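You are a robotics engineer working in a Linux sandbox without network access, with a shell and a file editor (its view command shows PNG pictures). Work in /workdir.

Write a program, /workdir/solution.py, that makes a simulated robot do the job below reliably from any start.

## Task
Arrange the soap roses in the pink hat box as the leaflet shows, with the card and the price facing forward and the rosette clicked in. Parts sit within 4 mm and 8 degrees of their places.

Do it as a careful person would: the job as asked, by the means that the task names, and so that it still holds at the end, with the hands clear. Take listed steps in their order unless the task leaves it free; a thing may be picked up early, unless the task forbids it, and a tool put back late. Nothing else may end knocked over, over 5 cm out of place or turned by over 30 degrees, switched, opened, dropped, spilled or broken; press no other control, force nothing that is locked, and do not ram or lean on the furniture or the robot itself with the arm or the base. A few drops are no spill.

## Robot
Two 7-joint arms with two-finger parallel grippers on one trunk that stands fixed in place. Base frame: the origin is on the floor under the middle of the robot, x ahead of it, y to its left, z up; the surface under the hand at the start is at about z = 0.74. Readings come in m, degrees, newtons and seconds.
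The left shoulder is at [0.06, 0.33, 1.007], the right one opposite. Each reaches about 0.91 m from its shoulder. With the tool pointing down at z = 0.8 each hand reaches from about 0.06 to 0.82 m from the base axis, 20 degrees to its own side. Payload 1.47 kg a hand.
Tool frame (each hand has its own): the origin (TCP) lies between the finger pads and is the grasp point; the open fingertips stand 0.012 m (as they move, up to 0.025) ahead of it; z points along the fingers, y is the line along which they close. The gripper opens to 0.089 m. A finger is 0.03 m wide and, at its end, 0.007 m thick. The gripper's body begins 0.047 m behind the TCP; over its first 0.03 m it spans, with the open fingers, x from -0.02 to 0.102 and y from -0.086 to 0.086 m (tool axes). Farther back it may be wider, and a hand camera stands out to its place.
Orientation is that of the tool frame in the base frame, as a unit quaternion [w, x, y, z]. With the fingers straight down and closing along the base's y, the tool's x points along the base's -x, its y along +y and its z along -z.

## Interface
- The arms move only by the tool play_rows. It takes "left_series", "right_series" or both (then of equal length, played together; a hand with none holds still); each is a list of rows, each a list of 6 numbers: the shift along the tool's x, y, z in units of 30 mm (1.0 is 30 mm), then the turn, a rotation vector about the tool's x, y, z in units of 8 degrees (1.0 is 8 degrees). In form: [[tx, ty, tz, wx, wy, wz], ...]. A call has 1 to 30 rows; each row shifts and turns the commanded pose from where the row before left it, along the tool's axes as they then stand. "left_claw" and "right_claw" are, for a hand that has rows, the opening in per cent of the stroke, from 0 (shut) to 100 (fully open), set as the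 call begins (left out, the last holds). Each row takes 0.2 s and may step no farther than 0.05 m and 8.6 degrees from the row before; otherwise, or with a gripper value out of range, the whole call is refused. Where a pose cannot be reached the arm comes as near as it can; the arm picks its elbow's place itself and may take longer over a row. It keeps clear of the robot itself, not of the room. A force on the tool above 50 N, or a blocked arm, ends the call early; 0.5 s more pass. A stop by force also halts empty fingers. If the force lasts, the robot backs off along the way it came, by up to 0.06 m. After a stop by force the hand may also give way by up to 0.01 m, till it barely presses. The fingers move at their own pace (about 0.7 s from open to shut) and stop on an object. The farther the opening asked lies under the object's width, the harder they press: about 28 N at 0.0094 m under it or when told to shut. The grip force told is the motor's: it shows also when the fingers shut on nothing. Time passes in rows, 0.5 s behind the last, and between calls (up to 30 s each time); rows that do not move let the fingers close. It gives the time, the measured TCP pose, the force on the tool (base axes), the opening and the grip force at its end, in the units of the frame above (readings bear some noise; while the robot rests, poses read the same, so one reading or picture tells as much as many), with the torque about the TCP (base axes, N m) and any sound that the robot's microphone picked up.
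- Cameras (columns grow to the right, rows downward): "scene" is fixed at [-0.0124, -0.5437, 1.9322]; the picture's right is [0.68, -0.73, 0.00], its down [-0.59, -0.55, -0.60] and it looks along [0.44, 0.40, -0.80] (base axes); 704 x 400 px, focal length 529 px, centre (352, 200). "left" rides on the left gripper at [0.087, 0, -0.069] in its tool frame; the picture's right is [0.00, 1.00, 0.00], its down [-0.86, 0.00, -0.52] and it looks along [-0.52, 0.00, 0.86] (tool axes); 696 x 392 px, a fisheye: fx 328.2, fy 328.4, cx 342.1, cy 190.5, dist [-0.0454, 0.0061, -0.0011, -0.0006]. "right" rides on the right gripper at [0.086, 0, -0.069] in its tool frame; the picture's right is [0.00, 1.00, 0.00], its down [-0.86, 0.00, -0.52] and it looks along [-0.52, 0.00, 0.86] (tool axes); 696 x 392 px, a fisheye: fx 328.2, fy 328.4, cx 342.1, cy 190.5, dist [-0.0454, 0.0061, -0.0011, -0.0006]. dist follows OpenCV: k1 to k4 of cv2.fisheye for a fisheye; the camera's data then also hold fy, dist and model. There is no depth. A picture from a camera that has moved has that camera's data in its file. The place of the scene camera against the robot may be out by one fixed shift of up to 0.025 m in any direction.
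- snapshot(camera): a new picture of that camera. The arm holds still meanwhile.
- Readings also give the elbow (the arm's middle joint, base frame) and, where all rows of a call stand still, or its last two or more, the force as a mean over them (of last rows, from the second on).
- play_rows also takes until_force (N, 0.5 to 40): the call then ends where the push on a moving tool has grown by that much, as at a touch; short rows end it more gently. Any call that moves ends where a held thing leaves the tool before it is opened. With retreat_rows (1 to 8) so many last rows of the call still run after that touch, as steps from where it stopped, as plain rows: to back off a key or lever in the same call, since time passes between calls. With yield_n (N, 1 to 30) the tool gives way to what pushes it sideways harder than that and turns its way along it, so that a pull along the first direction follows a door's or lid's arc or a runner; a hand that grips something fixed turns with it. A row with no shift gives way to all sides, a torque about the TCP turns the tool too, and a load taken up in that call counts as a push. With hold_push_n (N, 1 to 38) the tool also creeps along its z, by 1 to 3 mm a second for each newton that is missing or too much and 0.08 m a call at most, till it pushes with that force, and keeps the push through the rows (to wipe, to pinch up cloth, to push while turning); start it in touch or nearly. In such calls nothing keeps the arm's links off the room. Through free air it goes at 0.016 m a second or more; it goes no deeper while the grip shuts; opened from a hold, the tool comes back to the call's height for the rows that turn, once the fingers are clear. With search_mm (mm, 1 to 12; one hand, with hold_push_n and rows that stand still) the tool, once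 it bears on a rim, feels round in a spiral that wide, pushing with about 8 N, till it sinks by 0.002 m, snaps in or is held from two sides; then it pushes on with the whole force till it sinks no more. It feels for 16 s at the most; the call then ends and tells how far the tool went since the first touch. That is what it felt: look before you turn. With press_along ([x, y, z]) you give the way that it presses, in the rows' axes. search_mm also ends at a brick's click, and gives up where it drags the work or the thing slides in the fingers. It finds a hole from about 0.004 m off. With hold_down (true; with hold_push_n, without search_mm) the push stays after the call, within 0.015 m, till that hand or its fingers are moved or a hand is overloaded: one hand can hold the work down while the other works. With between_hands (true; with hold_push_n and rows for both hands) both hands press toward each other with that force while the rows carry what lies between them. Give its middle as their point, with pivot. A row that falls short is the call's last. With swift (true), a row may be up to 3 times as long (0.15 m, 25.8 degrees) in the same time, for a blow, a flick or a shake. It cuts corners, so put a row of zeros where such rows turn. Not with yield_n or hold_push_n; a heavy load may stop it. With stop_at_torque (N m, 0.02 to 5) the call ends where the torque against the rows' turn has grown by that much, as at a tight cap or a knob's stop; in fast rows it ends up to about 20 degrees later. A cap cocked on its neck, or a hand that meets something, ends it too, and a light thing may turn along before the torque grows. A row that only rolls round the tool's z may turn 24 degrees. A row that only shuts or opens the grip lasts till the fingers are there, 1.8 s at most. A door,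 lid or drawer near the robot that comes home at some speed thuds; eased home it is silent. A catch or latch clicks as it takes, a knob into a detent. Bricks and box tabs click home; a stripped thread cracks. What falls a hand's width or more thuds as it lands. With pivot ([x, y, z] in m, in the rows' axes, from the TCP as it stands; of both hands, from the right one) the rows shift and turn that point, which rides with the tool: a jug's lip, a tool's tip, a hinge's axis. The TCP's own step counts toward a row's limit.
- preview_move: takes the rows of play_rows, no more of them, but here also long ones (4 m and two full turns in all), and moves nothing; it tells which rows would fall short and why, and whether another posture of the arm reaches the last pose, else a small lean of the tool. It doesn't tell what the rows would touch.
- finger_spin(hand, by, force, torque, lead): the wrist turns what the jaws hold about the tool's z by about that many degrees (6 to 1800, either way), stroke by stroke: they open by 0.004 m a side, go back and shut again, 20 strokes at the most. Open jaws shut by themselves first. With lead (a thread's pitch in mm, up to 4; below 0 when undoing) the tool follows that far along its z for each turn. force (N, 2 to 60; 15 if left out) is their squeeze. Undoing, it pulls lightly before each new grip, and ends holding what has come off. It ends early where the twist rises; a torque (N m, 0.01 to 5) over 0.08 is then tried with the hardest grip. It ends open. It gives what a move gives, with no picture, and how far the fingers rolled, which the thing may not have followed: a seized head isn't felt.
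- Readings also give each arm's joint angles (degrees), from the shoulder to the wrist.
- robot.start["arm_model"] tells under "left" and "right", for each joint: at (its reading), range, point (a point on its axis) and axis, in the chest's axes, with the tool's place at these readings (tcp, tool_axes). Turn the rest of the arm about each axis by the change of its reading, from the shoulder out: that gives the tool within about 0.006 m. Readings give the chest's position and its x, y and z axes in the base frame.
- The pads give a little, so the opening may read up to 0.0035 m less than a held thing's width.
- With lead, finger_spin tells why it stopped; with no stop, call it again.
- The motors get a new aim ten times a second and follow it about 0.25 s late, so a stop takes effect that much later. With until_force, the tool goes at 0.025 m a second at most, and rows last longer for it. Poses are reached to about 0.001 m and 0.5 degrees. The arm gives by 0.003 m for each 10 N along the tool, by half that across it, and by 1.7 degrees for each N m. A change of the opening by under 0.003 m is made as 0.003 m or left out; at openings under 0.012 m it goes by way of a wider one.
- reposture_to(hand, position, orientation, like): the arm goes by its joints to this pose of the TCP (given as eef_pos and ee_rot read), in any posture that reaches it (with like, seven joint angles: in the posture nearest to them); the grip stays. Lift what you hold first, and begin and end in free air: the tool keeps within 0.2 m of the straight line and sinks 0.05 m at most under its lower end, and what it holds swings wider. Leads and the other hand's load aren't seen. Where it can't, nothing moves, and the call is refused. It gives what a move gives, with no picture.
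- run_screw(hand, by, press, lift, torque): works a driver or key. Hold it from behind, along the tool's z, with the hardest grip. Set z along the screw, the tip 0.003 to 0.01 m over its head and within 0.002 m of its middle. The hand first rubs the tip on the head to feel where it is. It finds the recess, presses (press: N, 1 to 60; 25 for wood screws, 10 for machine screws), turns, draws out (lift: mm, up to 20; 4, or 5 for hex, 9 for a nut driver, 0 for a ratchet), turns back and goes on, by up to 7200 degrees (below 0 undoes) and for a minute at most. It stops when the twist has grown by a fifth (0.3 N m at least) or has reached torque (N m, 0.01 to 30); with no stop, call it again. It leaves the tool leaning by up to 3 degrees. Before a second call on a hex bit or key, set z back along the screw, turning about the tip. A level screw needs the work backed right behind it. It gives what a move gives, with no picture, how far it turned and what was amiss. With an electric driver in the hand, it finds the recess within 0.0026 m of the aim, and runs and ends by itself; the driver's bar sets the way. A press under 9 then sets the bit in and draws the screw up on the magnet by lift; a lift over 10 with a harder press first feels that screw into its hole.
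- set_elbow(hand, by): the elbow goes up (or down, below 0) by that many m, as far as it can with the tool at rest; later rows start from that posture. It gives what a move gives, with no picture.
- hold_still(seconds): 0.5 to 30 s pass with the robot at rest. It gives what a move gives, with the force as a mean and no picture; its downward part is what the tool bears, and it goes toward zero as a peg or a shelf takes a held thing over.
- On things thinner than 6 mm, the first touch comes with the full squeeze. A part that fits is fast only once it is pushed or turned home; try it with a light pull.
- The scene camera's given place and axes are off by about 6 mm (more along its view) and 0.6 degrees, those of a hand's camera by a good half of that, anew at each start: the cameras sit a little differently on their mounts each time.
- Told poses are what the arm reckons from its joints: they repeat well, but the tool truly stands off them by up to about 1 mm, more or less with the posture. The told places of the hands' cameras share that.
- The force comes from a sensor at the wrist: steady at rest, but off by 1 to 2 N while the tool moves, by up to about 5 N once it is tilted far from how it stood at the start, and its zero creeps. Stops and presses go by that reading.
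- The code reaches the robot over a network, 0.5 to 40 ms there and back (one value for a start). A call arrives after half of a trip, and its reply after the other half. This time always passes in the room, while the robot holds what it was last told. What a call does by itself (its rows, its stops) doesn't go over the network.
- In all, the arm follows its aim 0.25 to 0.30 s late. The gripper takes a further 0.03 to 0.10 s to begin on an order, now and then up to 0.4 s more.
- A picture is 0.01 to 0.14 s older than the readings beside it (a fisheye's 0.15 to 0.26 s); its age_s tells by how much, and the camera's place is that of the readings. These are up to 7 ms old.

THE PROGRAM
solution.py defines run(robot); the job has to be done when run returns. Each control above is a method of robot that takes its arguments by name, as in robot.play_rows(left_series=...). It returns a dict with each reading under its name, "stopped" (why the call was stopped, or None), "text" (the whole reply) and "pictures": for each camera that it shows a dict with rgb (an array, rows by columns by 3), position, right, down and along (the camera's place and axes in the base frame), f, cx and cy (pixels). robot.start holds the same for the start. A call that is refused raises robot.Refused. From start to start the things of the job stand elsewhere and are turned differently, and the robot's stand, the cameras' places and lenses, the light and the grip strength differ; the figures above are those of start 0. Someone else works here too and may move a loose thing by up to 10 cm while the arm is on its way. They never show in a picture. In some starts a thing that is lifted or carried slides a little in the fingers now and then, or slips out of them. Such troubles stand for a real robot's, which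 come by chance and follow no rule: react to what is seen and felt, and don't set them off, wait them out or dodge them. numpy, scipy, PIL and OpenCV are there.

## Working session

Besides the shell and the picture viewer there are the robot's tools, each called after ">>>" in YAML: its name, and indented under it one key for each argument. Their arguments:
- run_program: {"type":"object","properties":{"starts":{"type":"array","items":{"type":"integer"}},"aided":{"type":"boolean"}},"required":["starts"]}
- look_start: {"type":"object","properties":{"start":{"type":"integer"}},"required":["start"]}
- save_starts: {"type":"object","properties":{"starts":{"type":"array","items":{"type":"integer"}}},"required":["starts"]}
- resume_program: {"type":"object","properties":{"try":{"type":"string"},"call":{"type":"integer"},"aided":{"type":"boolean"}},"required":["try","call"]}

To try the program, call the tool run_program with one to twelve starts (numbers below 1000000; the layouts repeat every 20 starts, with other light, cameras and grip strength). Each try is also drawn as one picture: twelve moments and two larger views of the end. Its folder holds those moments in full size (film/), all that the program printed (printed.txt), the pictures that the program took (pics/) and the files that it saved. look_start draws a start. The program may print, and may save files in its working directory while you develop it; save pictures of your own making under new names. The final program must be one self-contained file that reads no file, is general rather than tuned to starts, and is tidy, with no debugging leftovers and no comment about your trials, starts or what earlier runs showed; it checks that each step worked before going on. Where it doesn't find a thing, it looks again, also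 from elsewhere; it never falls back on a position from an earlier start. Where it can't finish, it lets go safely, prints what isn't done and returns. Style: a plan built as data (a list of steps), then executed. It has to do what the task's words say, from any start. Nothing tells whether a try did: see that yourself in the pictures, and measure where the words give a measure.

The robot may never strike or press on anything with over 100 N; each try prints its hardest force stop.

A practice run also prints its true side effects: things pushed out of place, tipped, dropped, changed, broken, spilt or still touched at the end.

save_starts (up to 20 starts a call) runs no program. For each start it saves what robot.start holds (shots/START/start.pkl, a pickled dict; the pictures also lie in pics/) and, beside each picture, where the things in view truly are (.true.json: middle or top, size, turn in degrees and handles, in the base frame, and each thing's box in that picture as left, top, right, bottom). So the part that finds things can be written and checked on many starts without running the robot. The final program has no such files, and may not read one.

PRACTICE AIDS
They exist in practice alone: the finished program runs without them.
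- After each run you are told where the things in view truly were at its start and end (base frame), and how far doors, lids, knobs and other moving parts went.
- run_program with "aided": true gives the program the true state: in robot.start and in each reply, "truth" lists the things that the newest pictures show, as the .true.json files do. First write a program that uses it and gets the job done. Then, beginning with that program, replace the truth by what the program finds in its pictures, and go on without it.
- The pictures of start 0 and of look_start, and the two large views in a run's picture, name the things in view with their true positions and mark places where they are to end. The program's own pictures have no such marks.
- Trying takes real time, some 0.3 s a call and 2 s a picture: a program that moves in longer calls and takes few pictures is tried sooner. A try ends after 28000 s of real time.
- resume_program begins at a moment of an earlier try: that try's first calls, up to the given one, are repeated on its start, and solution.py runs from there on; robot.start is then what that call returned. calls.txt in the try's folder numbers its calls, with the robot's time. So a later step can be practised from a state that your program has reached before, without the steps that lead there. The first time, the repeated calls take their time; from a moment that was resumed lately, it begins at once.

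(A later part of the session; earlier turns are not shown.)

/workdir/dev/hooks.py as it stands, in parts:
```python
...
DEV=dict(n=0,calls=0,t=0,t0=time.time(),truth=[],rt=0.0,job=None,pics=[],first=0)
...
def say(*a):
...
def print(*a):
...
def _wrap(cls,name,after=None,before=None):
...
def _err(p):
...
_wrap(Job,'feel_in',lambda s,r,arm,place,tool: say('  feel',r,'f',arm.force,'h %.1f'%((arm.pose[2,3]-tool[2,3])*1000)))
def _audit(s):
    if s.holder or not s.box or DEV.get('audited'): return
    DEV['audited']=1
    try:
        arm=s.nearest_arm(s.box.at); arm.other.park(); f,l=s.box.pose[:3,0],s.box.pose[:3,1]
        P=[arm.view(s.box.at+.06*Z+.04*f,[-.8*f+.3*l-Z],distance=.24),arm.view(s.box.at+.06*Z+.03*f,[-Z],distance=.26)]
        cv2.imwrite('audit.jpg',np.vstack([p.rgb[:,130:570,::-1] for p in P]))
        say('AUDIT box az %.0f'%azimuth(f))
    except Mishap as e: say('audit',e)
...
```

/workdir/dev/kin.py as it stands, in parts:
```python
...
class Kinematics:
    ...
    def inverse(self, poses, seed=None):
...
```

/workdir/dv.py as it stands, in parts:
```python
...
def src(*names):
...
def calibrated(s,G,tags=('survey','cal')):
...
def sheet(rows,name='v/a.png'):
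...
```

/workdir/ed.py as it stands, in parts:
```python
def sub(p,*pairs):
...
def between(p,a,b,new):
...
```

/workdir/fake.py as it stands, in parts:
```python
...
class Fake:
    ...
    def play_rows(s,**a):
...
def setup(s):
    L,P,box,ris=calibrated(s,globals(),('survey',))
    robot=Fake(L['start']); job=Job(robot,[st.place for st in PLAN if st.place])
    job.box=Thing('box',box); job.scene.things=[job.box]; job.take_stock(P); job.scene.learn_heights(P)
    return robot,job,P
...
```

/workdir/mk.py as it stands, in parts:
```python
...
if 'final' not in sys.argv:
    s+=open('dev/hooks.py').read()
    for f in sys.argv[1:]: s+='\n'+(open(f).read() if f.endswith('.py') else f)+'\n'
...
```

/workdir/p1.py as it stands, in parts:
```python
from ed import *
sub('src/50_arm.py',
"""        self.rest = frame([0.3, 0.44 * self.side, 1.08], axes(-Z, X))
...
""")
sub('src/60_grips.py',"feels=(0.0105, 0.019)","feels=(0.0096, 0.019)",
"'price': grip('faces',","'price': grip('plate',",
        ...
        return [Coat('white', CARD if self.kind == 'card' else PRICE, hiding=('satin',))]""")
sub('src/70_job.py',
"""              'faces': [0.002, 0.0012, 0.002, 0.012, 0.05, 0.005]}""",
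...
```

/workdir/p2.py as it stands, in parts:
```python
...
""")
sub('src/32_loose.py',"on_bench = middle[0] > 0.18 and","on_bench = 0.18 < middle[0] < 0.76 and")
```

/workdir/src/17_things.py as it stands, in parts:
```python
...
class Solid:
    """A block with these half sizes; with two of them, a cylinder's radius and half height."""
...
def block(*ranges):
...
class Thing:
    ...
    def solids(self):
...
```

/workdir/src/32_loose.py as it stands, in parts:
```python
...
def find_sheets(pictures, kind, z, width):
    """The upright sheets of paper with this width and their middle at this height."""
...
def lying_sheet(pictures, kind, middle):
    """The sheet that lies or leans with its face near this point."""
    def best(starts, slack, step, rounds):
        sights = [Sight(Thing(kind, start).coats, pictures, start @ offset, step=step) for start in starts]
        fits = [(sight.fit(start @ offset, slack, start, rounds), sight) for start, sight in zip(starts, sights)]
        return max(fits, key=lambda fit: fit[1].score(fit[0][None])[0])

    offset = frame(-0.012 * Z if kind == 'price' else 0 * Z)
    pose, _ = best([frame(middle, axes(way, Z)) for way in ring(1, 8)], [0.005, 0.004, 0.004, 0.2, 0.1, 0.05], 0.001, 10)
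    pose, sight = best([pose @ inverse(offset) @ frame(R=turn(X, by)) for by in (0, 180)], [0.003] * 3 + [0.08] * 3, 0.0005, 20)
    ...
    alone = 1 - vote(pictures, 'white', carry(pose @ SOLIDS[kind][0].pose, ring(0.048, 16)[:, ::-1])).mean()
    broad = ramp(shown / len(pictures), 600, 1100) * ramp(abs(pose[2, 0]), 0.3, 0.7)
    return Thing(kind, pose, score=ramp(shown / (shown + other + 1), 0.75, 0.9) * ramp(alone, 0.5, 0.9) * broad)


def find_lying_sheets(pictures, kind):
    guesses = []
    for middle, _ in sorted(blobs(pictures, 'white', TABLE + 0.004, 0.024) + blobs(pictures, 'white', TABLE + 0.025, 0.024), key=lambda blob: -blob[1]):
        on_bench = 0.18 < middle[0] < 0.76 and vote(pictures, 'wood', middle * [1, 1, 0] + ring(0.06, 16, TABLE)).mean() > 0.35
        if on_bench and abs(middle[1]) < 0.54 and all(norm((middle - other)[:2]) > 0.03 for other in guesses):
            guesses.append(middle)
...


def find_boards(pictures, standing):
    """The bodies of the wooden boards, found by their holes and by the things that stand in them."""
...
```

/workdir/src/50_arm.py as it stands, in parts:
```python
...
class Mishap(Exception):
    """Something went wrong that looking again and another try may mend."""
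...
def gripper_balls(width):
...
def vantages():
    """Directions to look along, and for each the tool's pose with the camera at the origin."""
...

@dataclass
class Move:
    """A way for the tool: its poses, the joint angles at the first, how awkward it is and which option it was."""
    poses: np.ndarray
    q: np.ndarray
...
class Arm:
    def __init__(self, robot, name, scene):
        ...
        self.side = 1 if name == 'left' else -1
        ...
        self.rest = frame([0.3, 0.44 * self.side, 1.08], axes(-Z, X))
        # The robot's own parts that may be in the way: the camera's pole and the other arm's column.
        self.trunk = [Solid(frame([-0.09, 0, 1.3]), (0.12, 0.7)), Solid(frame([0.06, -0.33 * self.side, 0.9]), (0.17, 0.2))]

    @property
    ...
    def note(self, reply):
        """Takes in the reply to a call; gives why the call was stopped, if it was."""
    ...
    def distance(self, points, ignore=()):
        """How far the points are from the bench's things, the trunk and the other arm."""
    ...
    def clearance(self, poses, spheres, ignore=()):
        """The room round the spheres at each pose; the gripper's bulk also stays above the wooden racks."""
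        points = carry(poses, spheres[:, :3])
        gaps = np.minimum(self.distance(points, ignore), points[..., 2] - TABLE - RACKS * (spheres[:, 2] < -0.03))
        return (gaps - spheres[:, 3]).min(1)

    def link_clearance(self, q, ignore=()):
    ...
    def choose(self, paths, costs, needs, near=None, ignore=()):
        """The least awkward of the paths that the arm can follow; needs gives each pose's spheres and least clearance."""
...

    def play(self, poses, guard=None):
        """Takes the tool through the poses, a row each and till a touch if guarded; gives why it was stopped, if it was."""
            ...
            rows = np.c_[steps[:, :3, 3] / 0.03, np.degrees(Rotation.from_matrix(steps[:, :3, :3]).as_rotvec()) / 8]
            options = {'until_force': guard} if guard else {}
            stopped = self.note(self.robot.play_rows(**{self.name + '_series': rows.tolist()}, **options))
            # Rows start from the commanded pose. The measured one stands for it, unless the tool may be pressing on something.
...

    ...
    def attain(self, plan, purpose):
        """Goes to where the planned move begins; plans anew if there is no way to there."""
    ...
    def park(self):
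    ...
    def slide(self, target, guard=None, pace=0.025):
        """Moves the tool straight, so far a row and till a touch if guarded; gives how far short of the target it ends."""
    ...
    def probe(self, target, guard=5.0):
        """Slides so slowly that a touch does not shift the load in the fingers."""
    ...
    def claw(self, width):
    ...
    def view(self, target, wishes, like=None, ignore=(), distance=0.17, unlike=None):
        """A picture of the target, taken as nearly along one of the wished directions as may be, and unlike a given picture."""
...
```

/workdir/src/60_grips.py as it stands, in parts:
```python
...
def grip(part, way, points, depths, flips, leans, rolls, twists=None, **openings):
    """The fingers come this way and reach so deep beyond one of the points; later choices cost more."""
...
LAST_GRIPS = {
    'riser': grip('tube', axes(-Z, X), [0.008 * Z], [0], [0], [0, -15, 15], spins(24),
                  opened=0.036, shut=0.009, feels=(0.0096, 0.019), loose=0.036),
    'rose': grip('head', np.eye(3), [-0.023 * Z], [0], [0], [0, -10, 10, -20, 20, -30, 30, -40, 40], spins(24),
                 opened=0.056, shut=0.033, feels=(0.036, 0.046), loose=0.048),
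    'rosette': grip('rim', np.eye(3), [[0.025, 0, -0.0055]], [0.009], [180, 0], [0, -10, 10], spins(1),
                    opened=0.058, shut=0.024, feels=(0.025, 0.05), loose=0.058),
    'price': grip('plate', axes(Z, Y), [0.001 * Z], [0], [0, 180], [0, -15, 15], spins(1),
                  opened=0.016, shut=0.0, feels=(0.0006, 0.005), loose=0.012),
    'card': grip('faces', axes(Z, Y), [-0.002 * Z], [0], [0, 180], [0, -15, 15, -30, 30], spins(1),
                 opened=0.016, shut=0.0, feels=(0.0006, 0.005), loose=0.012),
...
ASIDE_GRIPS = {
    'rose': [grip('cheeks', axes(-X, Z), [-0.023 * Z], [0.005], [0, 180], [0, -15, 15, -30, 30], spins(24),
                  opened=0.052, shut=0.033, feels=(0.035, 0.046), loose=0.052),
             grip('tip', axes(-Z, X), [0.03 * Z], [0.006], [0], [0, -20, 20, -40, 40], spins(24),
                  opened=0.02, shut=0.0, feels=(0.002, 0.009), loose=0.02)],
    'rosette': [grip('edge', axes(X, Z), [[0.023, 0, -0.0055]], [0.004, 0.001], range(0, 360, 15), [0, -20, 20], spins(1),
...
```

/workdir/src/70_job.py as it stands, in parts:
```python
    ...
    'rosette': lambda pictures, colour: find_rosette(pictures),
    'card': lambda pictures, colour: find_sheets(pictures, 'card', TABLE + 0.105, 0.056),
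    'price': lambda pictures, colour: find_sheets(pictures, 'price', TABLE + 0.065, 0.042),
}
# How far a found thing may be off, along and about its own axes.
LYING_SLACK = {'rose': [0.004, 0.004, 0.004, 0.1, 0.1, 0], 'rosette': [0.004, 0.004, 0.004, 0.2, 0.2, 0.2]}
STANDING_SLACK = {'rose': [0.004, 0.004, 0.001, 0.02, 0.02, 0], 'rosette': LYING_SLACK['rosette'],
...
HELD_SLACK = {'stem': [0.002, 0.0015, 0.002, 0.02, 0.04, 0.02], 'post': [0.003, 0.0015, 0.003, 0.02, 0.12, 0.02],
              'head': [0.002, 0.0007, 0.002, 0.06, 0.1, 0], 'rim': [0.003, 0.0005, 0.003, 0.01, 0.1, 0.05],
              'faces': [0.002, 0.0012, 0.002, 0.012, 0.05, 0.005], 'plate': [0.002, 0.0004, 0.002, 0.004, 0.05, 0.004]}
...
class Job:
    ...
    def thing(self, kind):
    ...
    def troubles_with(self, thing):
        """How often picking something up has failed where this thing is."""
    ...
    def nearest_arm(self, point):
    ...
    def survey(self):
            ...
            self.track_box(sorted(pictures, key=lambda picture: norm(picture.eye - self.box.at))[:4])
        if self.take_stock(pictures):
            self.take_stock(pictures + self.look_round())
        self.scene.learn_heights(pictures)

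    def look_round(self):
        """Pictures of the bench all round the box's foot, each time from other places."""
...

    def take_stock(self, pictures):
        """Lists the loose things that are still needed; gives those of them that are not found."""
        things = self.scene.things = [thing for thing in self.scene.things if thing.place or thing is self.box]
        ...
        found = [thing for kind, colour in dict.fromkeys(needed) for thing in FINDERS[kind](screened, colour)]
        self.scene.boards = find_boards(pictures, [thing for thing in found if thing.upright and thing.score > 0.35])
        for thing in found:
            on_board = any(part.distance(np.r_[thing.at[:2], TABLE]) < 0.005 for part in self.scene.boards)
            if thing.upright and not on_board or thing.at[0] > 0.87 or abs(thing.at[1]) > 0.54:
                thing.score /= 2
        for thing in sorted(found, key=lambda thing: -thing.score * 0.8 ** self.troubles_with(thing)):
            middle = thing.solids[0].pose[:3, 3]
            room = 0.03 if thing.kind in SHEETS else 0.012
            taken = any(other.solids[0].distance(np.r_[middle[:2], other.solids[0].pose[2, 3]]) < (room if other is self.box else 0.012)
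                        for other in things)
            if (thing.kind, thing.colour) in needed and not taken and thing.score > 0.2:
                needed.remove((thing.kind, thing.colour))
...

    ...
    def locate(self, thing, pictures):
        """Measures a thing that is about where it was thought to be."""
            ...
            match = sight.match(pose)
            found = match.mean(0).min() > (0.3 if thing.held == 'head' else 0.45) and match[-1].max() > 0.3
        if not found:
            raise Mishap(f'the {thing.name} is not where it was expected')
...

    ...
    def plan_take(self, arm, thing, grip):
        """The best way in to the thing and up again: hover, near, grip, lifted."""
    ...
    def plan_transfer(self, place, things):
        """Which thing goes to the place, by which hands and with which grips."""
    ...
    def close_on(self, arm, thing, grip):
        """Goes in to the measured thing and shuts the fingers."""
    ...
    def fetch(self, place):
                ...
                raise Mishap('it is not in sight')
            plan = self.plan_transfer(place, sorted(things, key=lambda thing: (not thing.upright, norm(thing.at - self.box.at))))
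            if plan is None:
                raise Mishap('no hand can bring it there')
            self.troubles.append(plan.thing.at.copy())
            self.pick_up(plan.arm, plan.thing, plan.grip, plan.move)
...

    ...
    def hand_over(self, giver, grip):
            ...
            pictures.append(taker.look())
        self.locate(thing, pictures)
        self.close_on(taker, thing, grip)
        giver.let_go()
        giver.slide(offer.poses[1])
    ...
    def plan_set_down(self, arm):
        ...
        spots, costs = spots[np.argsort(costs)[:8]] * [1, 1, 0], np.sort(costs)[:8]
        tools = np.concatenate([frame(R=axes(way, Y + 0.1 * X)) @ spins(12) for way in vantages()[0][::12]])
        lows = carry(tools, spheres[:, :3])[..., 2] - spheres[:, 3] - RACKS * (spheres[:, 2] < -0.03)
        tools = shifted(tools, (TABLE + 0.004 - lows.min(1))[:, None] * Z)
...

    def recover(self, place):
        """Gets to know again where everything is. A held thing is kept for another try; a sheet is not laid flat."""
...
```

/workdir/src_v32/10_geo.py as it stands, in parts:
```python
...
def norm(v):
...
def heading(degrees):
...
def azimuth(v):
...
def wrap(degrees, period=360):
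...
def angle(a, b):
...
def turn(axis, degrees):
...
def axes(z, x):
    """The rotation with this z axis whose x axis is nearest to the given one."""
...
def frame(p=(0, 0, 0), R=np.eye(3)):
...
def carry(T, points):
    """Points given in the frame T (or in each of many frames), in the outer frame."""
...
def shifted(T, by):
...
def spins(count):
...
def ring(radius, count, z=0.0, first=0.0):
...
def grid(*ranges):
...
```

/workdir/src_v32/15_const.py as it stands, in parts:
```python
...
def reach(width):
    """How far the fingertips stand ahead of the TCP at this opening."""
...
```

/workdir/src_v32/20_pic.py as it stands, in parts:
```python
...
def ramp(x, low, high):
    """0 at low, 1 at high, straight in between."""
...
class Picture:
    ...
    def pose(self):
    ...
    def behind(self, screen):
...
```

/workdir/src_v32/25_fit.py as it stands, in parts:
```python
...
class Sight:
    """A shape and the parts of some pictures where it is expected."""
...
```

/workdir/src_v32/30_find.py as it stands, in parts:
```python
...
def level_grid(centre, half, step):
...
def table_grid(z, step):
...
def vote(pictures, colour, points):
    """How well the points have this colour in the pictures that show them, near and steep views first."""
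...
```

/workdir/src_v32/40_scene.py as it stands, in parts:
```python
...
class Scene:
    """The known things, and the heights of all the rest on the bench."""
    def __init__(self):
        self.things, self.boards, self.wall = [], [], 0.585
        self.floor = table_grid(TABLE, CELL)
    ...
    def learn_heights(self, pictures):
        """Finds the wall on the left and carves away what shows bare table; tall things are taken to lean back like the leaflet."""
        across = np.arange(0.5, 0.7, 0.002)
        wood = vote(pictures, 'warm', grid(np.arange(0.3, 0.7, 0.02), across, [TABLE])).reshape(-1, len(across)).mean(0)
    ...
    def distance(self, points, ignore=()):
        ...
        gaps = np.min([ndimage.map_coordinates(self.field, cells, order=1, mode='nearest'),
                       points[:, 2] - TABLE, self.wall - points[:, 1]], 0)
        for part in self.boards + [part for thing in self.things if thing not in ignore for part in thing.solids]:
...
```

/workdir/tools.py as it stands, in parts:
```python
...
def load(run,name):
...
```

View /workdir/v/a.png

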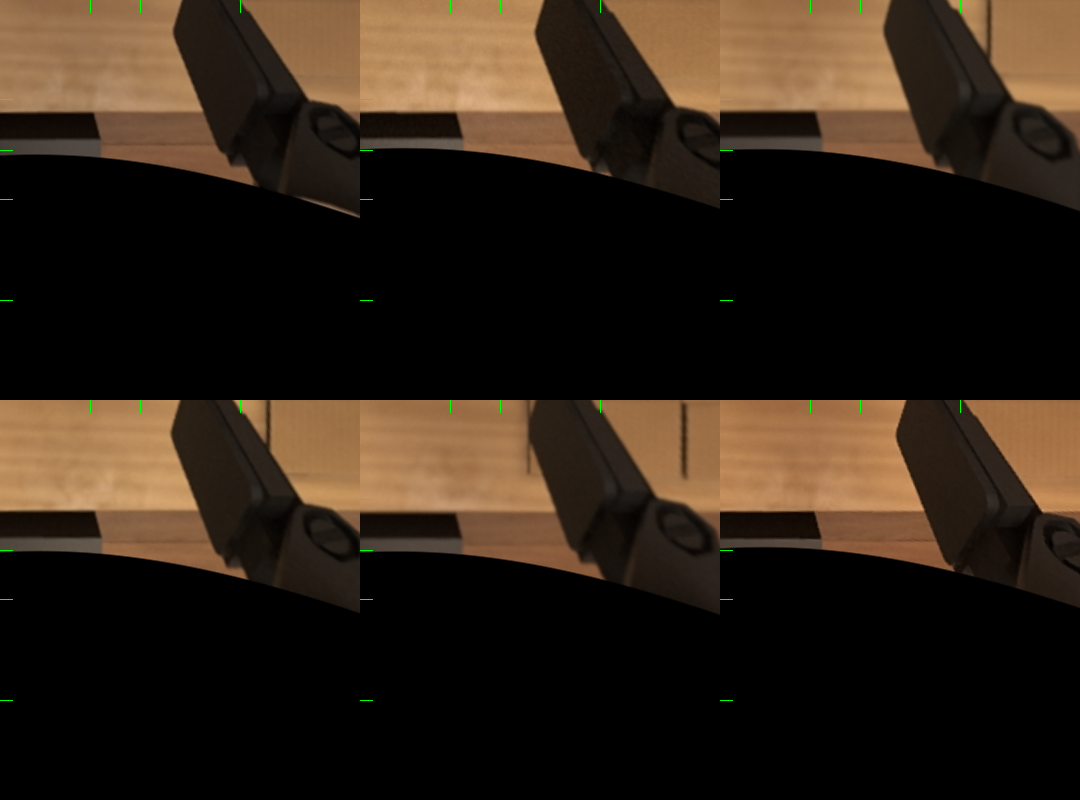

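```bash
cd /workdir && cat > p3.py <<'EOF'
from ed import *
sub('src/32_loose.py',
"""    broad = ramp(shown / len(pictures), 600, 1100) * ramp(abs(pose[2, 0]), 0.3, 0.7)
    return Thing(kind, pose, score=ramp(shown / (shown + other + 1), 0.75, 0.9) * ramp(alone, 0.5, 0.9) * broad)
""","""    white = vote(pictures, 'white', carry(pose, level_grid(0, 0.016, 0.002)[..., ::-1])).mean()
    signs = [ramp(shown / (shown + other + 1), 0.75, 0.9), ramp(shown / len(pictures), 600, 1100), ramp(alone, 0.5, 0.9),
             ramp(white, 0.25, 0.45), ramp(abs(pose[2, 0]), 0.3, 0.7)]
    return Thing(kind, pose, score=0.45 * np.prod(signs))
""")
sub('src/40_scene.py',
"self.things, self.boards, self.wall = [], [], 0.585","self.things, self.boards, self.wall, self.edge = [], [], 0.585, 0.0",
'''"""Finds the wall on the left and carves away what shows bare table; tall things are taken to lean back like the leaflet."""
''','''"""Finds the left wall and the front edge and carves away what shows bare table; tall things lean back like the leaflet."""
        ahead = np.arange(0.165, 0.26, 0.0005)
        dark = vote(pictures, 'dark', grid(np.arange(-0.43, -0.15, 0.01), ahead, [TABLE])[:, [1, 0, 2]]).reshape(-1, len(ahead)).mean(0)
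        self.edge = ahead[np.cumsum(dark - 0.5).argmax()]
''',
"""                       points[:, 2] - TABLE, self.wall - points[:, 1]], 0)""",
"""                       np.maximum(points[:, 2] - TABLE, self.edge - points[:, 0]), self.wall - points[:, 1]], 0)""")
open('src/40_scene.py','a').write('''
    def level(self, point):
        """The height of the bench or of a board's plate under the point."""
        return TABLE + 0.008 * any(part.distance(np.r_[point[:2], TABLE]) < 0.005 for part in self.boards)

    def way(self, start, goal, ignore):
        """Points that lead from the start toward the goal, with as much room as may be from what rises over the start's level."""
        step, steps = 0.01, np.hypot(*np.mgrid[-1:2, -1:2])
        points = table_grid(start[2] + 0.03, step)
        free = self.distance(points.reshape(-1, 3), ignore).reshape(points.shape[:2]) > 0.026
        free &= (points[..., 0] > self.edge + 0.02) & (points[..., 1] > goal[1] - 0.04)
        toll = 20 * ramp(ndimage.distance_transform_edt(free) * step, 0.04, 0) ** 2
        rest = np.where(norm((points - goal)[..., :2]) < step, 0.0, 1e6)
        for _ in range(150):
            rest = np.minimum(rest, ndimage.grey_erosion(rest, structure=-steps) + toll)
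        way = [start]
        while norm((way[-1] - goal)[:2]) > 2 * step and len(way) < 100:
            gaps = norm((points - way[-1])[..., :2]) / step
            way.append(points.reshape(-1, 3)[np.where(gaps < 2.5, rest + 0.9 * gaps, np.inf).argmin()] - 0.03 * Z)
        return np.array([*way, np.r_[goal[:2], start[2]]])
''')
sub('src/50_arm.py',
"""        # The robot's own parts that may be in the way: the camera's pole and the other arm's column.
        self.trunk = [Solid(frame([-0.09, 0, 1.3]), (0.12, 0.7)), Solid(frame([0.06, -0.33 * self.side, 0.9]), (0.17, 0.2))]
""","""        # The robot's own parts that may be in the way: its platform, the camera's pole and the other arm's column.
        self.trunk = [block((-0.5, 0.16), (-0.46, 0.46), (0, TABLE)), Solid(frame([-0.09, 0, 1.3]), (0.12, 0.7)),
                      Solid(frame([0.06, -0.33 * self.side, 0.9]), (0.17, 0.2))]
""",
"""        gaps = np.minimum(self.distance(points, ignore), points[..., 2] - TABLE - RACKS * (spheres[:, 2] < -0.03))
        return (gaps - spheres[:, 3]).min(1)
""","""        over_racks = np.where((spheres[:, 2] < -0.03) & (points[..., 0] > 0.22), points[..., 2] - TABLE - RACKS, np.inf)
        return (np.minimum(self.distance(points, ignore), over_racks) - spheres[:, 3]).min(1)
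""",
"def play(self, poses, guard=None):","def play(self, poses, guard=None, **options):",
"""            options = {'until_force': guard} if guard else {}
""","""            options |= {'until_force': guard} if guard else {}
""",
'''@dataclass
class Move:''','''def slants(count):
    """Turns of the tool with its fingers along each of so many of the steepest of those directions."""
    return np.concatenate([frame(R=axes(way, Y + 0.1 * X)) @ spins(12) for way in vantages()[0][:12 * count:12]])


@dataclass
class Move:''')
sub('src/60_grips.py',"[0.001 * Z], [0], [0, 180], [0, -15, 15], spins(1)","[0.001 * Z], [0, -0.004, -0.007], [0, 180], [0, -15, 15], spins(1)",
"[-0.002 * Z], [0], [0, 180], [0, -15, 15, -30, 30]","[-0.002 * Z], [0, -0.005, -0.009], [0, 180], [0, -15, 15, -30, 30]",
"""

@dataclass
class Seating:""","""
# A sheet that lies flat is pressed on with the lowest corners of the fingertips: the tool's poses about the point pressed.
PRESS_WIDTH, PRESS_LEANS = 0.016, np.array([0, -15, 15, -30, 30, -45, 45])
PRESSES = np.concatenate([spins(12) @ frame(R=axes(-Z, X) @ turn(Y, lean)) @ frame([0.015 * np.sign(lean), 0, -reach(PRESS_WIDTH)])
                          for lean in PRESS_LEANS])
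PRESS_POINTS = {'price': 0.016 * Z, 'card': 0.011 * Z}


@dataclass
class Seating:""")
sub('src/70_job.py',
"""    'card': lambda pictures, colour: find_sheets(pictures, 'card', TABLE + 0.105, 0.056),
    'price': lambda pictures, colour: find_sheets(pictures, 'price', TABLE + 0.065, 0.042),
""","""    'card': lambda pictures, colour: find_sheets(pictures, 'card', TABLE + 0.105, 0.056) + find_lying_sheets(pictures, 'card'),
    'price': lambda pictures, colour: find_sheets(pictures, 'price', TABLE + 0.065, 0.042) + find_lying_sheets(pictures, 'price'),
""",
"""'rosette': [0.004, 0.004, 0.004, 0.2, 0.2, 0.2]}""","""'rosette': [0.004, 0.004, 0.004, 0.2, 0.2, 0.2],
               'card': [0.001, 0.002, 0.002, 0.04, 0.02, 0.02], 'price': [0.001, 0.002, 0.002, 0.04, 0.02, 0.02]}""",
"""            on_board = any(part.distance(np.r_[thing.at[:2], TABLE]) < 0.005 for part in self.scene.boards)
            if thing.upright and not on_board or""","""            if thing.upright and self.scene.level(thing.at) == TABLE or""",
"room = 0.03 if thing.kind in SHEETS else 0.012","room = 0.03 if thing.kind in SHEETS and thing.upright else 0.012",
"""            found = match.mean(0).min() > (0.3 if thing.held == 'head' else 0.45) and match[-1].max() > 0.3
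""","""            if thing.kind in SHEETS and not holder:
                match = match[:, :1]
            found = match.mean(0).min() > (0.3 if thing.held == 'head' else 0.45) and match[-1].max() > 0.3
""",
"""            plan = self.plan_transfer(place, sorted(things, key=lambda thing: (not thing.upright, norm(thing.at - self.box.at))))
            if plan is None:
                raise Mishap('no hand can bring it there')
""","""            things.sort(key=lambda thing: (not thing.upright, norm(thing.at - self.box.at)))
            if place.kind in SHEETS and not things[0].upright:
                self.slide_out(things[0])
            plan = self.plan_transfer(place, things)
            if plan is None and place.kind in ASIDE_GRIPS and not things[-1].upright:
                self.shove(min((thing for thing in things if not thing.upright), key=self.troubles_with))
                raise Mishap('it lay where no grip gets at it and was pushed aside')
            if plan is None:
                raise Mishap('no hand can bring it there')
""",
"""        tools = np.concatenate([frame(R=axes(way, Y + 0.1 * X)) @ spins(12) for way in vantages()[0][::12]])
""","""        tools = slants(55)
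""",
"""    def recover(self, place):""",'''    def shove(self, thing):
        """Pushes a thing that lies too close to others toward free room with the shut fingers."""
        def plan(arm, way):
            line = middle + np.array([-0.042 * way + 0.06 * Z, -0.042 * way, 0 * way, 0.035 * way, 0.02 * way + 0.06 * Z])
            paths = np.stack([shifted(tools, point) for point in line], 1)
            costs = np.where(arm.clearance(paths[:, 1], spheres) > 0.001, angle(tools[:, :3, 2], -Z) / 30, np.inf)
            return arm.choose(paths, costs, [(spheres, 0.002)] * len(line), ignore=[thing, arm.other])

        middle, spheres, tools = thing.solids[0].pose[:3, 3], gripper_balls(0), slants(43) @ frame(-(reach(0) - 0.006) * Z)
        self.troubles.append(thing.at.copy())
        ways = sorted(ring(1, 24), key=lambda way: -self.scene.distance(middle + 0.04 * Z + [0.03 * way, 0.07 * way], [thing]).sum())
        arms = [self.nearest_arm(middle), self.nearest_arm(middle).other]
        arm, way = next(((arm, way) for way in ways for arm in arms if plan(arm, way)), (arms[0], ways[0]))
        arm.other.park()
        arm.claw(0.0)
        move = arm.attain(lambda: plan(arm, way), f'push the {thing.name} aside')
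        if arm.slide(move.poses[1], guard=4) < 0.01:
            arm.slide(move.poses[3], guard=4, pace=0.003)
        arm.slide(shifted(arm.aim, move.poses[4][:3, 3] - move.poses[3][:3, 3]), guard=6)

    def drag(self, arm, sheet, way, swing):
        """Presses on the sheet and takes it along the way, or a part of it, while turning it."""
        def course(share):
            shares = np.linspace(0, share, 30)
            points = np.column_stack([np.interp(shares * length, lengths, column) for column in way.T])
            return np.array([frame(point + 0.004 * Z, turn(Z, swing * part)) for point, part in zip(points, shares)])

        lengths = np.r_[0, np.cumsum(norm(np.diff(way, axis=0)) + 1e-6)]
        length = min(lengths[-1], 0.13)
        courses = np.concatenate([course(share)[None] @ PRESSES[:, None] for share in (1, 0.5, 0.25)])
        paths = np.concatenate([shifted(courses[:, :1], 0.06 * Z), courses[:, [0, 7, 14, 22, 29]]], 1)
        costs = np.concatenate([np.repeat(np.abs(PRESS_LEANS) / 30, 12) + extra for extra in (0, 3, 6)])
        needs = [(gripper_balls(PRESS_WIDTH), least) for least in [0.01] + [0.001] * 5]
        poses = courses[arm.attain(lambda: arm.choose(paths, costs, needs, ignore=[sheet]), f'slide the {sheet.name}').option]
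        arm.claw(PRESS_WIDTH)
        arm.slide(shifted(poses[0], (sheet.at[2] + 0.008 - way[0, 2]) * Z), guard=4)
        if not arm.touched:
            arm.probe(shifted(poses[0], -0.01 * Z), guard=3)
        poses = shifted(poses, (arm.pose[2, 3] - poses[0, 2, 3]) * Z)
        arm.play(poses, hold_push_n=4, press_along=(-Z @ poses[0, :3, :3]).tolist())
        sheet.pose = poses[-1] @ inverse(poses[0]) @ sheet.pose
        arm.slide(shifted(arm.pose, 0.05 * Z))

    def slide_out(self, sheet):
        """Drags a sheet that has fallen till its top stands out over the bench's edge, beside the robot's platform."""
        arm, goal, slant = self.arms[1], np.array([self.scene.edge + 0.012, -0.495, TABLE]), 10
        arm.other.park()
        for _ in range(14):
            pictures = [arm.view(sheet.at, ring(0.5, 12) - Z, ignore=[sheet], distance=0.2)]
            pictures.append(arm.view(sheet.at, ring(0.5, 12) - Z, ignore=[sheet], distance=0.2, unlike=pictures[0]))
            found = find_lying_sheets([picture.behind(self.box.at + RIM * Z) for picture in pictures], sheet.kind)
            found = [other for other in found if other.score > 0.15 and norm(other.at - sheet.at) < 0.16]
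            if not found:
                self.troubles.append(sheet.at.copy())
                raise Mishap(f'the {sheet.name} is not where it was expected')
            sheet.pose = max(found, key=lambda other: other.score).pose
            if self.plan_take(arm, sheet, LAST_GRIPS[sheet.kind]):
                return
            start = carry(sheet.pose, PRESS_POINTS[sheet.kind])
            start[2] = self.scene.level(start)
            swing = wrap(slant - azimuth(sheet.pose[:3, 2]))
            if norm(goal - start) < 0.08 and abs(swing) < 25:
                self.drag(arm, sheet, np.array([start, goal]), swing)
            else:
                self.drag(arm, sheet, self.scene.way(start, goal + 0.055 * heading(30), [sheet]), np.clip(swing, -60, 60))
        raise Mishap(f'the {sheet.name} does not come to the edge')

    def recover(self, place):''',
# a rose that has slid in the fingers
"""        self.locate(thing, pictures)
        self.close_on(taker, thing, grip)
""","""        elif Sight(thing.coats, pictures, thing.pose).match(thing.pose).min() < 0.75:
            # The rose may have slid or swung in the fingers.
            pictures.append(taker.view(thing.solids[0].pose[:3, 3], wishes, self.plan_take(taker, thing, grip), [thing], unlike=pictures[0]))
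            sight = Sight(replace(thing, held='', pose=np.eye(4)).coats, pictures, thing.pose, margin=0.035)
            thing.pose = sight.fit(thing.pose, np.array(HELD_SLACK['stem']) * [4, 1, 4, 1, 7, 1], giver.pads)
        self.locate(thing, pictures)
        self.close_on(taker, thing, grip)
""")
EOF
python p3.py; cat dev/e_ros.py; cat > t31.py <<'EOF'
from dv import *
exec(src())
out=[]
for s in range(20,40):
    L,P,box,ris=calibrated(s,globals(),('survey',)); sc=Scene(); sc.learn_heights(P)
    P=[p.behind(box[:3,3]+RIM*Z) for p in P]
    print(s,'%.4f'%sc.edge,[(k,t.at.round(2),round(float(t.score),2)) for k in SHEETS for t in find_lying_sheets(P,k) if t.score>.05],flush=True)
EOF
time python t31.py
```

```text
PLAN=[p for p in PLAN if p.stage<6 or p.stage>=8]
20 0.1830 [('card', array([0.39, 0.28, 0.77]), 0.1), ('card', array([0.18, 0.01, 0.79]), 0.37), ('price', array([0.58, 0.46, 0.78]), 0.07), ('price', array([0.4 , 0.27, 0.78]), 0.09), ('price', array([ 0.22, -0.48,  0.76]), 0.12), ('price', array([0.2 , 0.03, 0.82]), 0.24)]
21 0.1810 [('card', array([ 0.55, -0.56,  0.79]), 0.28), ('price', array([0.35, 0.39, 0.78]), 0.1), ('price', array([ 0.4 , -0.01,  0.77]), 0.07), ('price', array([0.37, 0.27, 0.75]), 0.05)]
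22 0.1650 [('price', array([ 0.22, -0.46,  0.76]), 0.07)]
23 0.1650 [('card', array([0.2 , 0.48, 0.8 ]), 0.1), ('card', array([0.18, 0.  , 0.78]), 0.13), ('price', array([0.19, 0.48, 0.78]), 0.4)]
24 0.1810 [('card', array([0.2 , 0.49, 0.8 ]), 0.39), ('card', array([0.17, 0.  , 0.78]), 0.11), ('card', array([ 0.18, -0.  ,  0.78]), 0.1), ('price', array([0.3 , 0.14, 0.76]), 0.09), ('price', array([0.19, 0.48, 0.78]), 0.37), ('price', array([0.52, 0.32, 0.77]), 0.07), ('price', array([ 0.27, -0.46,  0.82]), 0.16), ('price', array([ 0.16, -0.34,  0.75]), 0.45)]
25 0.1650 [('card', array([0.19, 0.48, 0.79]), 0.09), ('card', array([ 0.18, -0.  ,  0.78]), 0.34), ('price', array([0.19, 0.47, 0.78]), 0.38), ('price', array([ 0.26, -0.4 ,  0.79]), 0.14), ('price', array([ 0.27, -0.46,  0.81]), 0.06), ('price', array([ 0.18, -0.02,  0.78]), 0.43)]
26 0.1650 [('card', array([0.19, 0.49, 0.79]), 0.11), ('price', array([0.19, 0.48, 0.79]), 0.41), ('price', array([0.64, 0.16, 0.82]), 0.12)]
27 0.1650 [('card', array([0.19, 0.5 , 0.79]), 0.09), ('price', array([0.19, 0.49, 0.78]), 0.45), ('price', array([ 0.22, -0.47,  0.75]), 0.24), ('price', array([ 0.16, -0.36,  0.74]), 0.42)]
28 0.1840 [('price', array([0.19, 0.49, 0.78]), 0.41), ('price', array([0.52, 0.33, 0.77]), 0.06)]
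29 0.1825 [('card', array([0.68, 0.35, 0.77]), 0.06), ('price', array([0.67, 0.35, 0.77]), 0.12), ('price', array([0.45, 0.33, 0.78]), 0.1)]
30 0.1650 [('card', array([0.2 , 0.48, 0.8 ]), 0.12), ('price', array([0.19, 0.47, 0.79]), 0.41), ('price', array([0.38, 0.34, 0.83]), 0.13)]
31 0.1650 [('card', array([0.2 , 0.49, 0.8 ]), 0.45), ('card', array([0.18, 0.  , 0.78]), 0.09), ('price', array([0.42, 0.29, 0.77]), 0.07), ('price', array([0.19, 0.49, 0.78]), 0.41), ('price', array([ 0.27, -0.44,  0.81]), 0.07)]
32 0.1810 [('card', array([ 0.55, -0.51,  0.8 ]), 0.17), ('card', array([ 0.55, -0.51,  0.79]), 0.2), ('card', array([ 0.55, -0.51,  0.8 ]), 0.15), ('price', array([ 0.56, -0.23,  0.8 ]), 0.09), ('price', array([ 0.38, -0.34,  0.84]), 0.05)]
33 0.1650 [('card', array([0.18, 0.  , 0.78]), 0.2), ('price', array([0.45, 0.12, 0.77]), 0.09), ('price', array([ 0.18, -0.02,  0.79]), 0.25)]
34 0.1650 [('card', array([0.17, 0.  , 0.78]), 0.06), ('price', array([0.27, 0.22, 0.76]), 0.27), ('price', array([0.18, 0.49, 0.77]), 0.41), ('price', array([ 0.22, -0.48,  0.75]), 0.11), ('price', array([ 0.18, -0.02,  0.77]), 0.1)]
35 0.1650 [('card', array([0.19, 0.49, 0.79]), 0.12), ('price', array([0.19, 0.49, 0.78]), 0.43), ('price', array([0.66, 0.29, 0.73]), 0.16), ('price', array([ 0.59, -0.44,  0.83]), 0.16)]
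36 0.1650 [('card', array([0.2 , 0.52, 0.79]), 0.19), ('card', array([0.18, 0.  , 0.78]), 0.08), ('price', array([0.71, 0.45, 0.78]), 0.07), ('price', array([0.19, 0.51, 0.78]), 0.45), ('price', array([0.53, 0.32, 0.76]), 0.08), ('price', array([0.4 , 0.3 , 0.83]), 0.13)]
Still running in the background as job /tmp/bash_jobs.1000/8009af11bb68 (pid 12935).
```

```bash
cd /workdir && kill -- -$(cat /tmp/bash_jobs.1000/8009af11bb68/pid); cat > p3.py <<'EOF'
from ed import *
sub('src/32_loose.py',
"ramp(white, 0.25, 0.45), ramp(abs(pose[2, 0]), 0.3, 0.7)]","ramp(white, 0.25, 0.45), ramp(abs(pose[2, 0]), 0.3, 0.7), ramp(lowest - TABLE, 0.035, 0.02), ramp(pose[0, 3], 0.165, 0.175)]",
"    signs = [","    lowest = min(carry(pose, body)[:, 2].min() for coat in sight.coats for body in coat.bodies)\n    signs = [",
"score=0.45 * np.prod(signs)","score=0.6 * np.prod(signs)",
"""        on_bench = 0.18 < middle[0] < 0.76 and vote(pictures, 'wood', middle * [1, 1, 0] + ring(0.06, 16, TABLE)).mean() > 0.35
        if on_bench and abs(middle[1]) < 0.54 and all(""","""        around = middle * [1, 1, 0] + ring(0.06, 16, TABLE)
        on_bench = (vote(pictures, 'wood', around) * (around[:, 0] > 0.19)).mean() > 0.3 and middle[0] < 0.76 and abs(middle[1]) < 0.54
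        if on_bench and all(""")
sub('src/20_pic.py',"    'warm':","    'lit': lambda l, r, b: np.minimum(np.exp(l) / 1.5, 1),\n    'warm':")
sub('src/40_scene.py',"""        dark = vote(pictures, 'dark', grid(np.arange(-0.43, -0.15, 0.01), ahead, [TABLE])[:, [1, 0, 2]]).reshape(-1, len(ahead)).mean(0)
        self.edge = ahead[np.cumsum(dark - 0.5).argmax()]
""","""        light = vote(pictures, 'lit', grid(ahead, np.arange(-0.43, -0.15, 0.01), [TABLE])).reshape(len(ahead), -1).mean(1)
        self.edge = ahead[ndimage.gaussian_filter1d(light, 4, order=1).argmax()]
""")
sub('src/70_job.py',
" + find_lying_sheets(pictures, 'card')","", " + find_lying_sheets(pictures, 'price')","",
"""        if self.take_stock(pictures):
            self.take_stock(pictures + self.look_round())
""","""        if self.take_stock(pictures, 0.3):
            self.take_stock(pictures + self.look_round(), 0.2, SHEETS)
""",
'''    def take_stock(self, pictures):
        """Lists the loose things that are still needed; gives those of them that are not found."""''',
'''    def take_stock(self, pictures, least, fallen=()):
        """Lists the loose things that are still needed, sheets also where they may have fallen; gives what is not found."""''',
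"""        self.scene.boards = find_boards(""","""        found += [thing for kind in fallen if (kind, '') in needed for thing in find_lying_sheets(screened, kind)]
        self.scene.boards = find_boards(""",
"""                thing.score /= 2
        for thing in sorted(found, key=lambda thing: -thing.score * 0.8 ** self.troubles_with(thing)):
""","""                thing.score /= 2
            thing.score *= 0.8 ** min(self.troubles_with(thing), 3)
        for thing in sorted(found, key=lambda thing: -thing.score):
""","not taken and thing.score > 0.2:","not taken and thing.score > least:",
"if other.score > 0.15 and","if other.score > 0.2 and")
sub('fake.py',"job.take_stock(P)","job.take_stock(P,.2)")
EOF
python p3.py; cat > t31.py <<'EOF'
from dv import *
exec(src())
out=[]
for s in range(20,40):
    L,P,box,ris=calibrated(s,globals(),('survey',)); sc=Scene(); sc.learn_heights(P)
    P=[p.behind(box[:3,3]+RIM*Z) for p in P]
    print(s,'%.4f'%sc.edge,[(k,t.at.round(2),round(float(t.score),2)) for k in SHEETS[s%2:][:1] for t in find_lying_sheets(P,k) if t.score>.1],flush=True)
EOF
time python t31.py; python t28.py | grep -A2 start; grep -h -E "^   [a-z]+ rose|^   rosette" runs/03[12]_*/log.txt | sed 's/ ^$//; s/ *$//' | awk '{print $NF}' | sort -n | head -30 | tr '\n' ' '
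```

```text
20 0.1875 [('card', array([0.39, 0.28, 0.77]), 0.13), ('card', array([ 0.18, -0.27,  0.79]), 0.46)]
21 0.1860 [('price', array([0.35, 0.39, 0.78]), 0.14)]
22 0.1885 [('card', array([ 0.18, -0.  ,  0.79]), 0.25)]
23 0.1885 [('price', array([0.19, 0.48, 0.78]), 0.39)]
24 0.1865 [('card', array([0.17, 0.3 , 0.77]), 0.1)]
25 0.1880 [('price', array([ 0.18, -0.02,  0.78]), 0.1)]
26 0.1875 []
27 0.1875 [('price', array([ 0.22, -0.47,  0.75]), 0.33)]
28 0.1900 []
29 0.1880 [('price', array([0.67, 0.35, 0.77]), 0.16), ('price', array([0.45, 0.33, 0.78]), 0.13)]
30 0.1860 [('card', array([0.17, 0.01, 0.78]), 0.29)]
31 0.1890 [('price', array([0.19, 0.49, 0.78]), 0.44)]
32 0.1870 []
33 0.1885 [('price', array([0.45, 0.12, 0.77]), 0.12)]
34 0.1890 []
35 0.1875 [('price', array([0.66, 0.29, 0.73]), 0.21)]
36 0.1900 [('card', array([0.17, 0.02, 0.77]), 0.24), ('card', array([0.2 , 0.52, 0.79]), 0.17)]
37 0.1880 [('price', array([0.29, 0.23, 0.76]), 0.5), ('price', array([0.41, 0.43, 0.77]), 0.12), ('price', array([0.53, 0.32, 0.76]), 0.11)]
38 0.1895 [('card', array([ 0.17, -0.28,  0.78]), 0.33)]
39 0.1900 [('price', array([ 0.19, -0.48,  0.71]), 0.15)]
026_start79 21 13.3s
   [ 0.4921 -0.2622  0.7831] az -4 tilt 13 0.24
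   [0.1713 0.0973 0.7832] az -80 tilt 42 0.07
--
032_start111 15 22.1s
   [ 0.5252 -0.0555  0.7457] az -25 tilt 10 0.56
   [ 0.1697 -0.3502  0.7892] az -157 tilt 53 0.03
--
032_start107 19 10.0s
   [0.472  0.0374 0.7566] az 11 tilt 0 0.53
   [0.5551 0.421  0.777 ] az 83 tilt 27 0.13
^ ^ ^ ^ ^ ^ ^ ^ ^ ^ ^ ^ ^ ^ ^ ^ ^ ^ ^ ^ ^ ^ ^ ^ ^ ^ ^ ^ ^ ^ 
real	6m0.815s
user	6m0.803s
sys	0m2.935s
```

```bash
cd /workdir && cat > p3.py <<'EOF'
from ed import *
between('src/32_loose.py',"    lowest = min(","def find_lying_sheets","""    lowest = min(carry(pose, body)[:, 2].min() for coat in sight.coats for body in coat.bodies)
    rests = -0.015 < lowest - TABLE < 0.05 and (pose[0, 3] > 0.24 or abs(pose[2, 3] - TABLE) < 0.008 and abs(pose[2, 0]) > 0.95)
    signs = [ramp(shown / (shown + other + 1), 0.75, 0.9), ramp(shown / len(pictures), 600, 1100), ramp(alone, 0.5, 0.9),
             ramp(white, 0.25, 0.45), ramp(abs(pose[2, 0]), 0.3, 0.7), rests]
    return Thing(kind, pose, score=0.6 * np.prod(signs))


""")
sub('dev/hooks.py',"def _audit(s):","""_wrap(Job,'drag',lambda s,r,arm,sheet,way,swing: say('  dragged to',sheet.at,'az %.0f'%azimuth(sheet.pose[:3,2]),'f',arm.force),
      lambda s,arm,sheet,way,swing: say('DRAG',sheet.name,sheet.at,'az %.0f tilt %.0f'%(azimuth(sheet.pose[:3,2]),angle(sheet.pose[:3,0],Z)),'level %.3f'%way[0,2],'swing %.0f'%swing,'via',way[::4,:2].round(2).tolist(),_err(sheet.at)))
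_wrap(Job,'shove',None,lambda s,t: say('SHOVE',t.name,t.at))
_wrap(Scene,'learn_heights',lambda s,r,*a: say('  edge',s.edge))
def _drops(rule):
    \"\"\"rule(thing, grip part, random) -> number of moves after which it is dropped, or None\"\"\"
    st=dict(left=None,rng=None)
    def armed(s,r,arm,thing,grip):
        st['rng']=st['rng'] or np.random.default_rng(int(abs(arm.robot.start['left_eef_pos'][0])*1e4)+DEV.get('seed',0)+int(arm.robot.start['pictures']['left']['f']*100))
        st['left']=rule(thing,grip.part,st['rng']); st['arm']=arm
    def moved(s,r,*a,**k):
        if st['left'] is not None and s is st['arm'] and s.load and not s.other.load:
            st['left']-=1
            if st['left']<=0:
                st['left']=None; say('DROP',s.load.name,s.load.at); w=s.asked
                s.robot.play_rows(**{s.name+'_series':[[0]*6],s.name+'_claw':100*s.grip.loose/STROKE+15})
                s.note(s.robot.play_rows(**{s.name+'_series':[[0]*6],s.name+'_claw':100*w/STROKE}))
    _wrap(Job,'close_on',armed); _wrap(Arm,'play',moved); _wrap(Arm,'reposture',moved)
def _audit(s):""")
EOF
python p3.py; cat > dev/e_sheets.py <<'EOF'
PLAN=[p for p in PLAN if p.stage not in (3,4,6,7)]
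_n=Counter()
def _rule(t,part,rng):
    _n[t.kind]+=1
    if t.kind in SHEETS and _n[t.kind]==1: return int(rng.integers(1,3))
_drops(_rule)
EOF
python mk.py dev/e_sheets.py
```

```text
2333 lines
```

>>> run_program:
  starts: [103,108]
  aided: true

```text
start 103: the program ran to its end; ended at 2765 s after 1311 calls; force stops 0; side effects: none; picture: runs/036_start103/film.png
truly, at the start (base frame, m): pink hat box middle [0.63, 0.039, 0.781], turned -79.0 degrees; green foam riser middle [0.568, -0.173, 0.777], turned -90.0 degrees; pink soap rose middle [0.553, -0.37, 0.759], turned -38.0 degrees; cream soap rose middle [0.499, 0.275, 0.789], turned -90.0 degrees; pink soap rose middle [0.699, 0.274, 0.789], turned -90.0 degrees; cream soap rose middle [0.374, 0.376, 0.759], turned 117.0 degrees; pink soap rose middle [0.379, 0.15, 0.759], turned -86.0 degrees; cream soap rose middle [0.791, 0.387, 0.759], turned 81.0 degrees; pink soap rose middle [0.639, 0.466, 0.759], turned 102.0 degrees; cream soap rose middle [0.632, 0.207, 0.789], turned -90.0 degrees; pink soap rose middle [0.443, -0.389, 0.759], turned -54.0 degrees; cream soap rose middle [0.633, 0.342, 0.789], turned -90.0 degrees; red soap rose middle [0.566, 0.275, 0.789], turned -90.0 degrees; red soap rose middle [0.508, 0.422, 0.759], turned 81.0 degrees; red soap rose middle [0.415, 0.015, 0.759], turned 55.0 degrees; red soap rose middle [0.701, 0.208, 0.789], turned -90.0 degrees
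truly, at the end (base frame, m): pink hat box middle [0.63, 0.04, 0.781], turned -80.0 degrees; green foam riser middle [0.636, 0.041, 0.839], turned -80.0 degrees; pink soap rose middle [0.553, -0.37, 0.759], turned -38.0 degrees; cream soap rose middle [0.499, 0.275, 0.789], turned -90.0 degrees; pink soap rose middle [0.699, 0.274, 0.789], turned -90.0 degrees; cream soap rose middle [0.374, 0.376, 0.759], turned 117.0 degrees; pink soap rose middle [0.379, 0.15, 0.759], turned -86.0 degrees; cream soap rose middle [0.791, 0.387, 0.759], turned 81.0 degrees; pink soap rose middle [0.639, 0.466, 0.759], turned 102.0 degrees; cream soap rose middle [0.632, 0.207, 0.789], turned -90.0 degrees; pink soap rose middle [0.443, -0.389, 0.759], turned -54.0 degrees; cream soap rose middle [0.633, 0.342, 0.789], turned -90.0 degrees; red soap rose middle [0.566, 0.275, 0.789], turned -90.0 degrees; red soap rose middle [0.508, 0.422, 0.759], turned 81.0 degrees; red soap rose middle [0.415, 0.015, 0.759], turned 55.0 degrees; red soap rose middle [0.701, 0.208, 0.789], turned -90.0 degrees
143 price in its pocket: the price slipped out of the fingers
243 card in the tube: the card slipped out of the fingers
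298 card in the tube: the card slipped out of the fingers
407 card in the tube: the right hand has no room to slide the card
658 card in the tube: the card does not come to the edge
947 card in the tube: the card does not come to the edge
1220 card in the tube: the card does not come to the edge
1311 not done: card in the tube
1311 end: sim 2765 s, real 2943 s, of it robot 2093 s, 323 MB

start 108: the program ran to its end; ended at 1632 s after 1057 calls; force stops 0; side effects: none; picture: runs/036_start108/film.png
truly, at the start (base frame, m): pink hat box middle [0.602, 0.047, 0.781], turned -97.0 degrees; green foam riser middle [0.567, -0.157, 0.777], turned -90.0 degrees; pink soap rose middle [0.535, -0.371, 0.759], turned 57.0 degrees; cream soap rose middle [0.797, 0.372, 0.759], turned 104.0 degrees; pink soap rose middle [0.384, 0.391, 0.759], turned 124.0 degrees; cream soap rose middle [0.5, 0.342, 0.789], turned -90.0 degrees; pink soap rose middle [0.412, -0.075, 0.759], turned -12.0 degrees; cream soap rose middle [0.532, 0.47, 0.759], turned -20.0 degrees; pink soap rose middle [0.652, 0.426, 0.759], turned -101.0 degrees; cream soap rose middle [0.632, 0.207, 0.789], turned -90.0 degrees; pink soap rose middle [0.315, -0.091, 0.759], turned -7.0 degrees; cream soap rose middle [0.804, 0.274, 0.759], turned -54.0 degrees; red soap rose middle [0.566, 0.275, 0.789], turned -90.0 degrees; red soap rose middle [0.565, 0.341, 0.789], turned -90.0 degrees; red soap rose middle [0.338, 0.228, 0.759], turned -97.0 degrees; red soap rose middle [0.701, 0.208, 0.789], turned -90.0 degrees
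truly, at the end (base frame, m): pink hat box middle [0.601, 0.047, 0.781], turned -97.0 degrees; green foam riser middle [0.608, 0.046, 0.839], turned -25.0 degrees; pink soap rose middle [0.535, -0.371, 0.759], turned 57.0 degrees; cream soap rose middle [0.797, 0.372, 0.759], turned 104.0 degrees; pink soap rose middle [0.384, 0.391, 0.759], turned 124.0 degrees; cream soap rose middle [0.5, 0.342, 0.789], turned -90.0 degrees; pink soap rose middle [0.412, -0.075, 0.759], turned -12.0 degrees; cream soap rose middle [0.532, 0.47, 0.759], turned -20.0 degrees; pink soap rose middle [0.652, 0.426, 0.759], turned -101.0 degrees; cream soap rose middle [0.632, 0.207, 0.789], turned -90.0 degrees; pink soap rose middle [0.315, -0.091, 0.759], turned -7.0 degrees; cream soap rose middle [0.804, 0.274, 0.759], turned -54.0 degrees; red soap rose middle [0.566, 0.275, 0.789], turned -90.0 degrees; red soap rose middle [0.565, 0.341, 0.789], turned -90.0 degrees; red soap rose middle [0.338, 0.228, 0.759], turned -97.0 degrees; red soap rose middle [0.701, 0.208, 0.789], turned -90.0 degrees
139 price in its pocket: the price slipped out of the fingers
211 price in its pocket: it is not in sight
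286 price in its pocket: it is not in sight
362 price in its pocket: it is not in sight
435 price in its pocket: it is not in sight
511 price in its pocket: it is not in sight
604 card in the tube: the card slipped out of the fingers
681 card in the tube: it is not in sight
765 card in the tube: the card is not where it was expected
839 card in the tube: it is not in sight
912 card in the tube: it is not in sight
981 card in the tube: it is not in sight
1057 not done: price in its pocket
1057 not done: card in the tube
1057 end: sim 1632 s, real 1897 s, of it robot 1245 s, 331 MB
```

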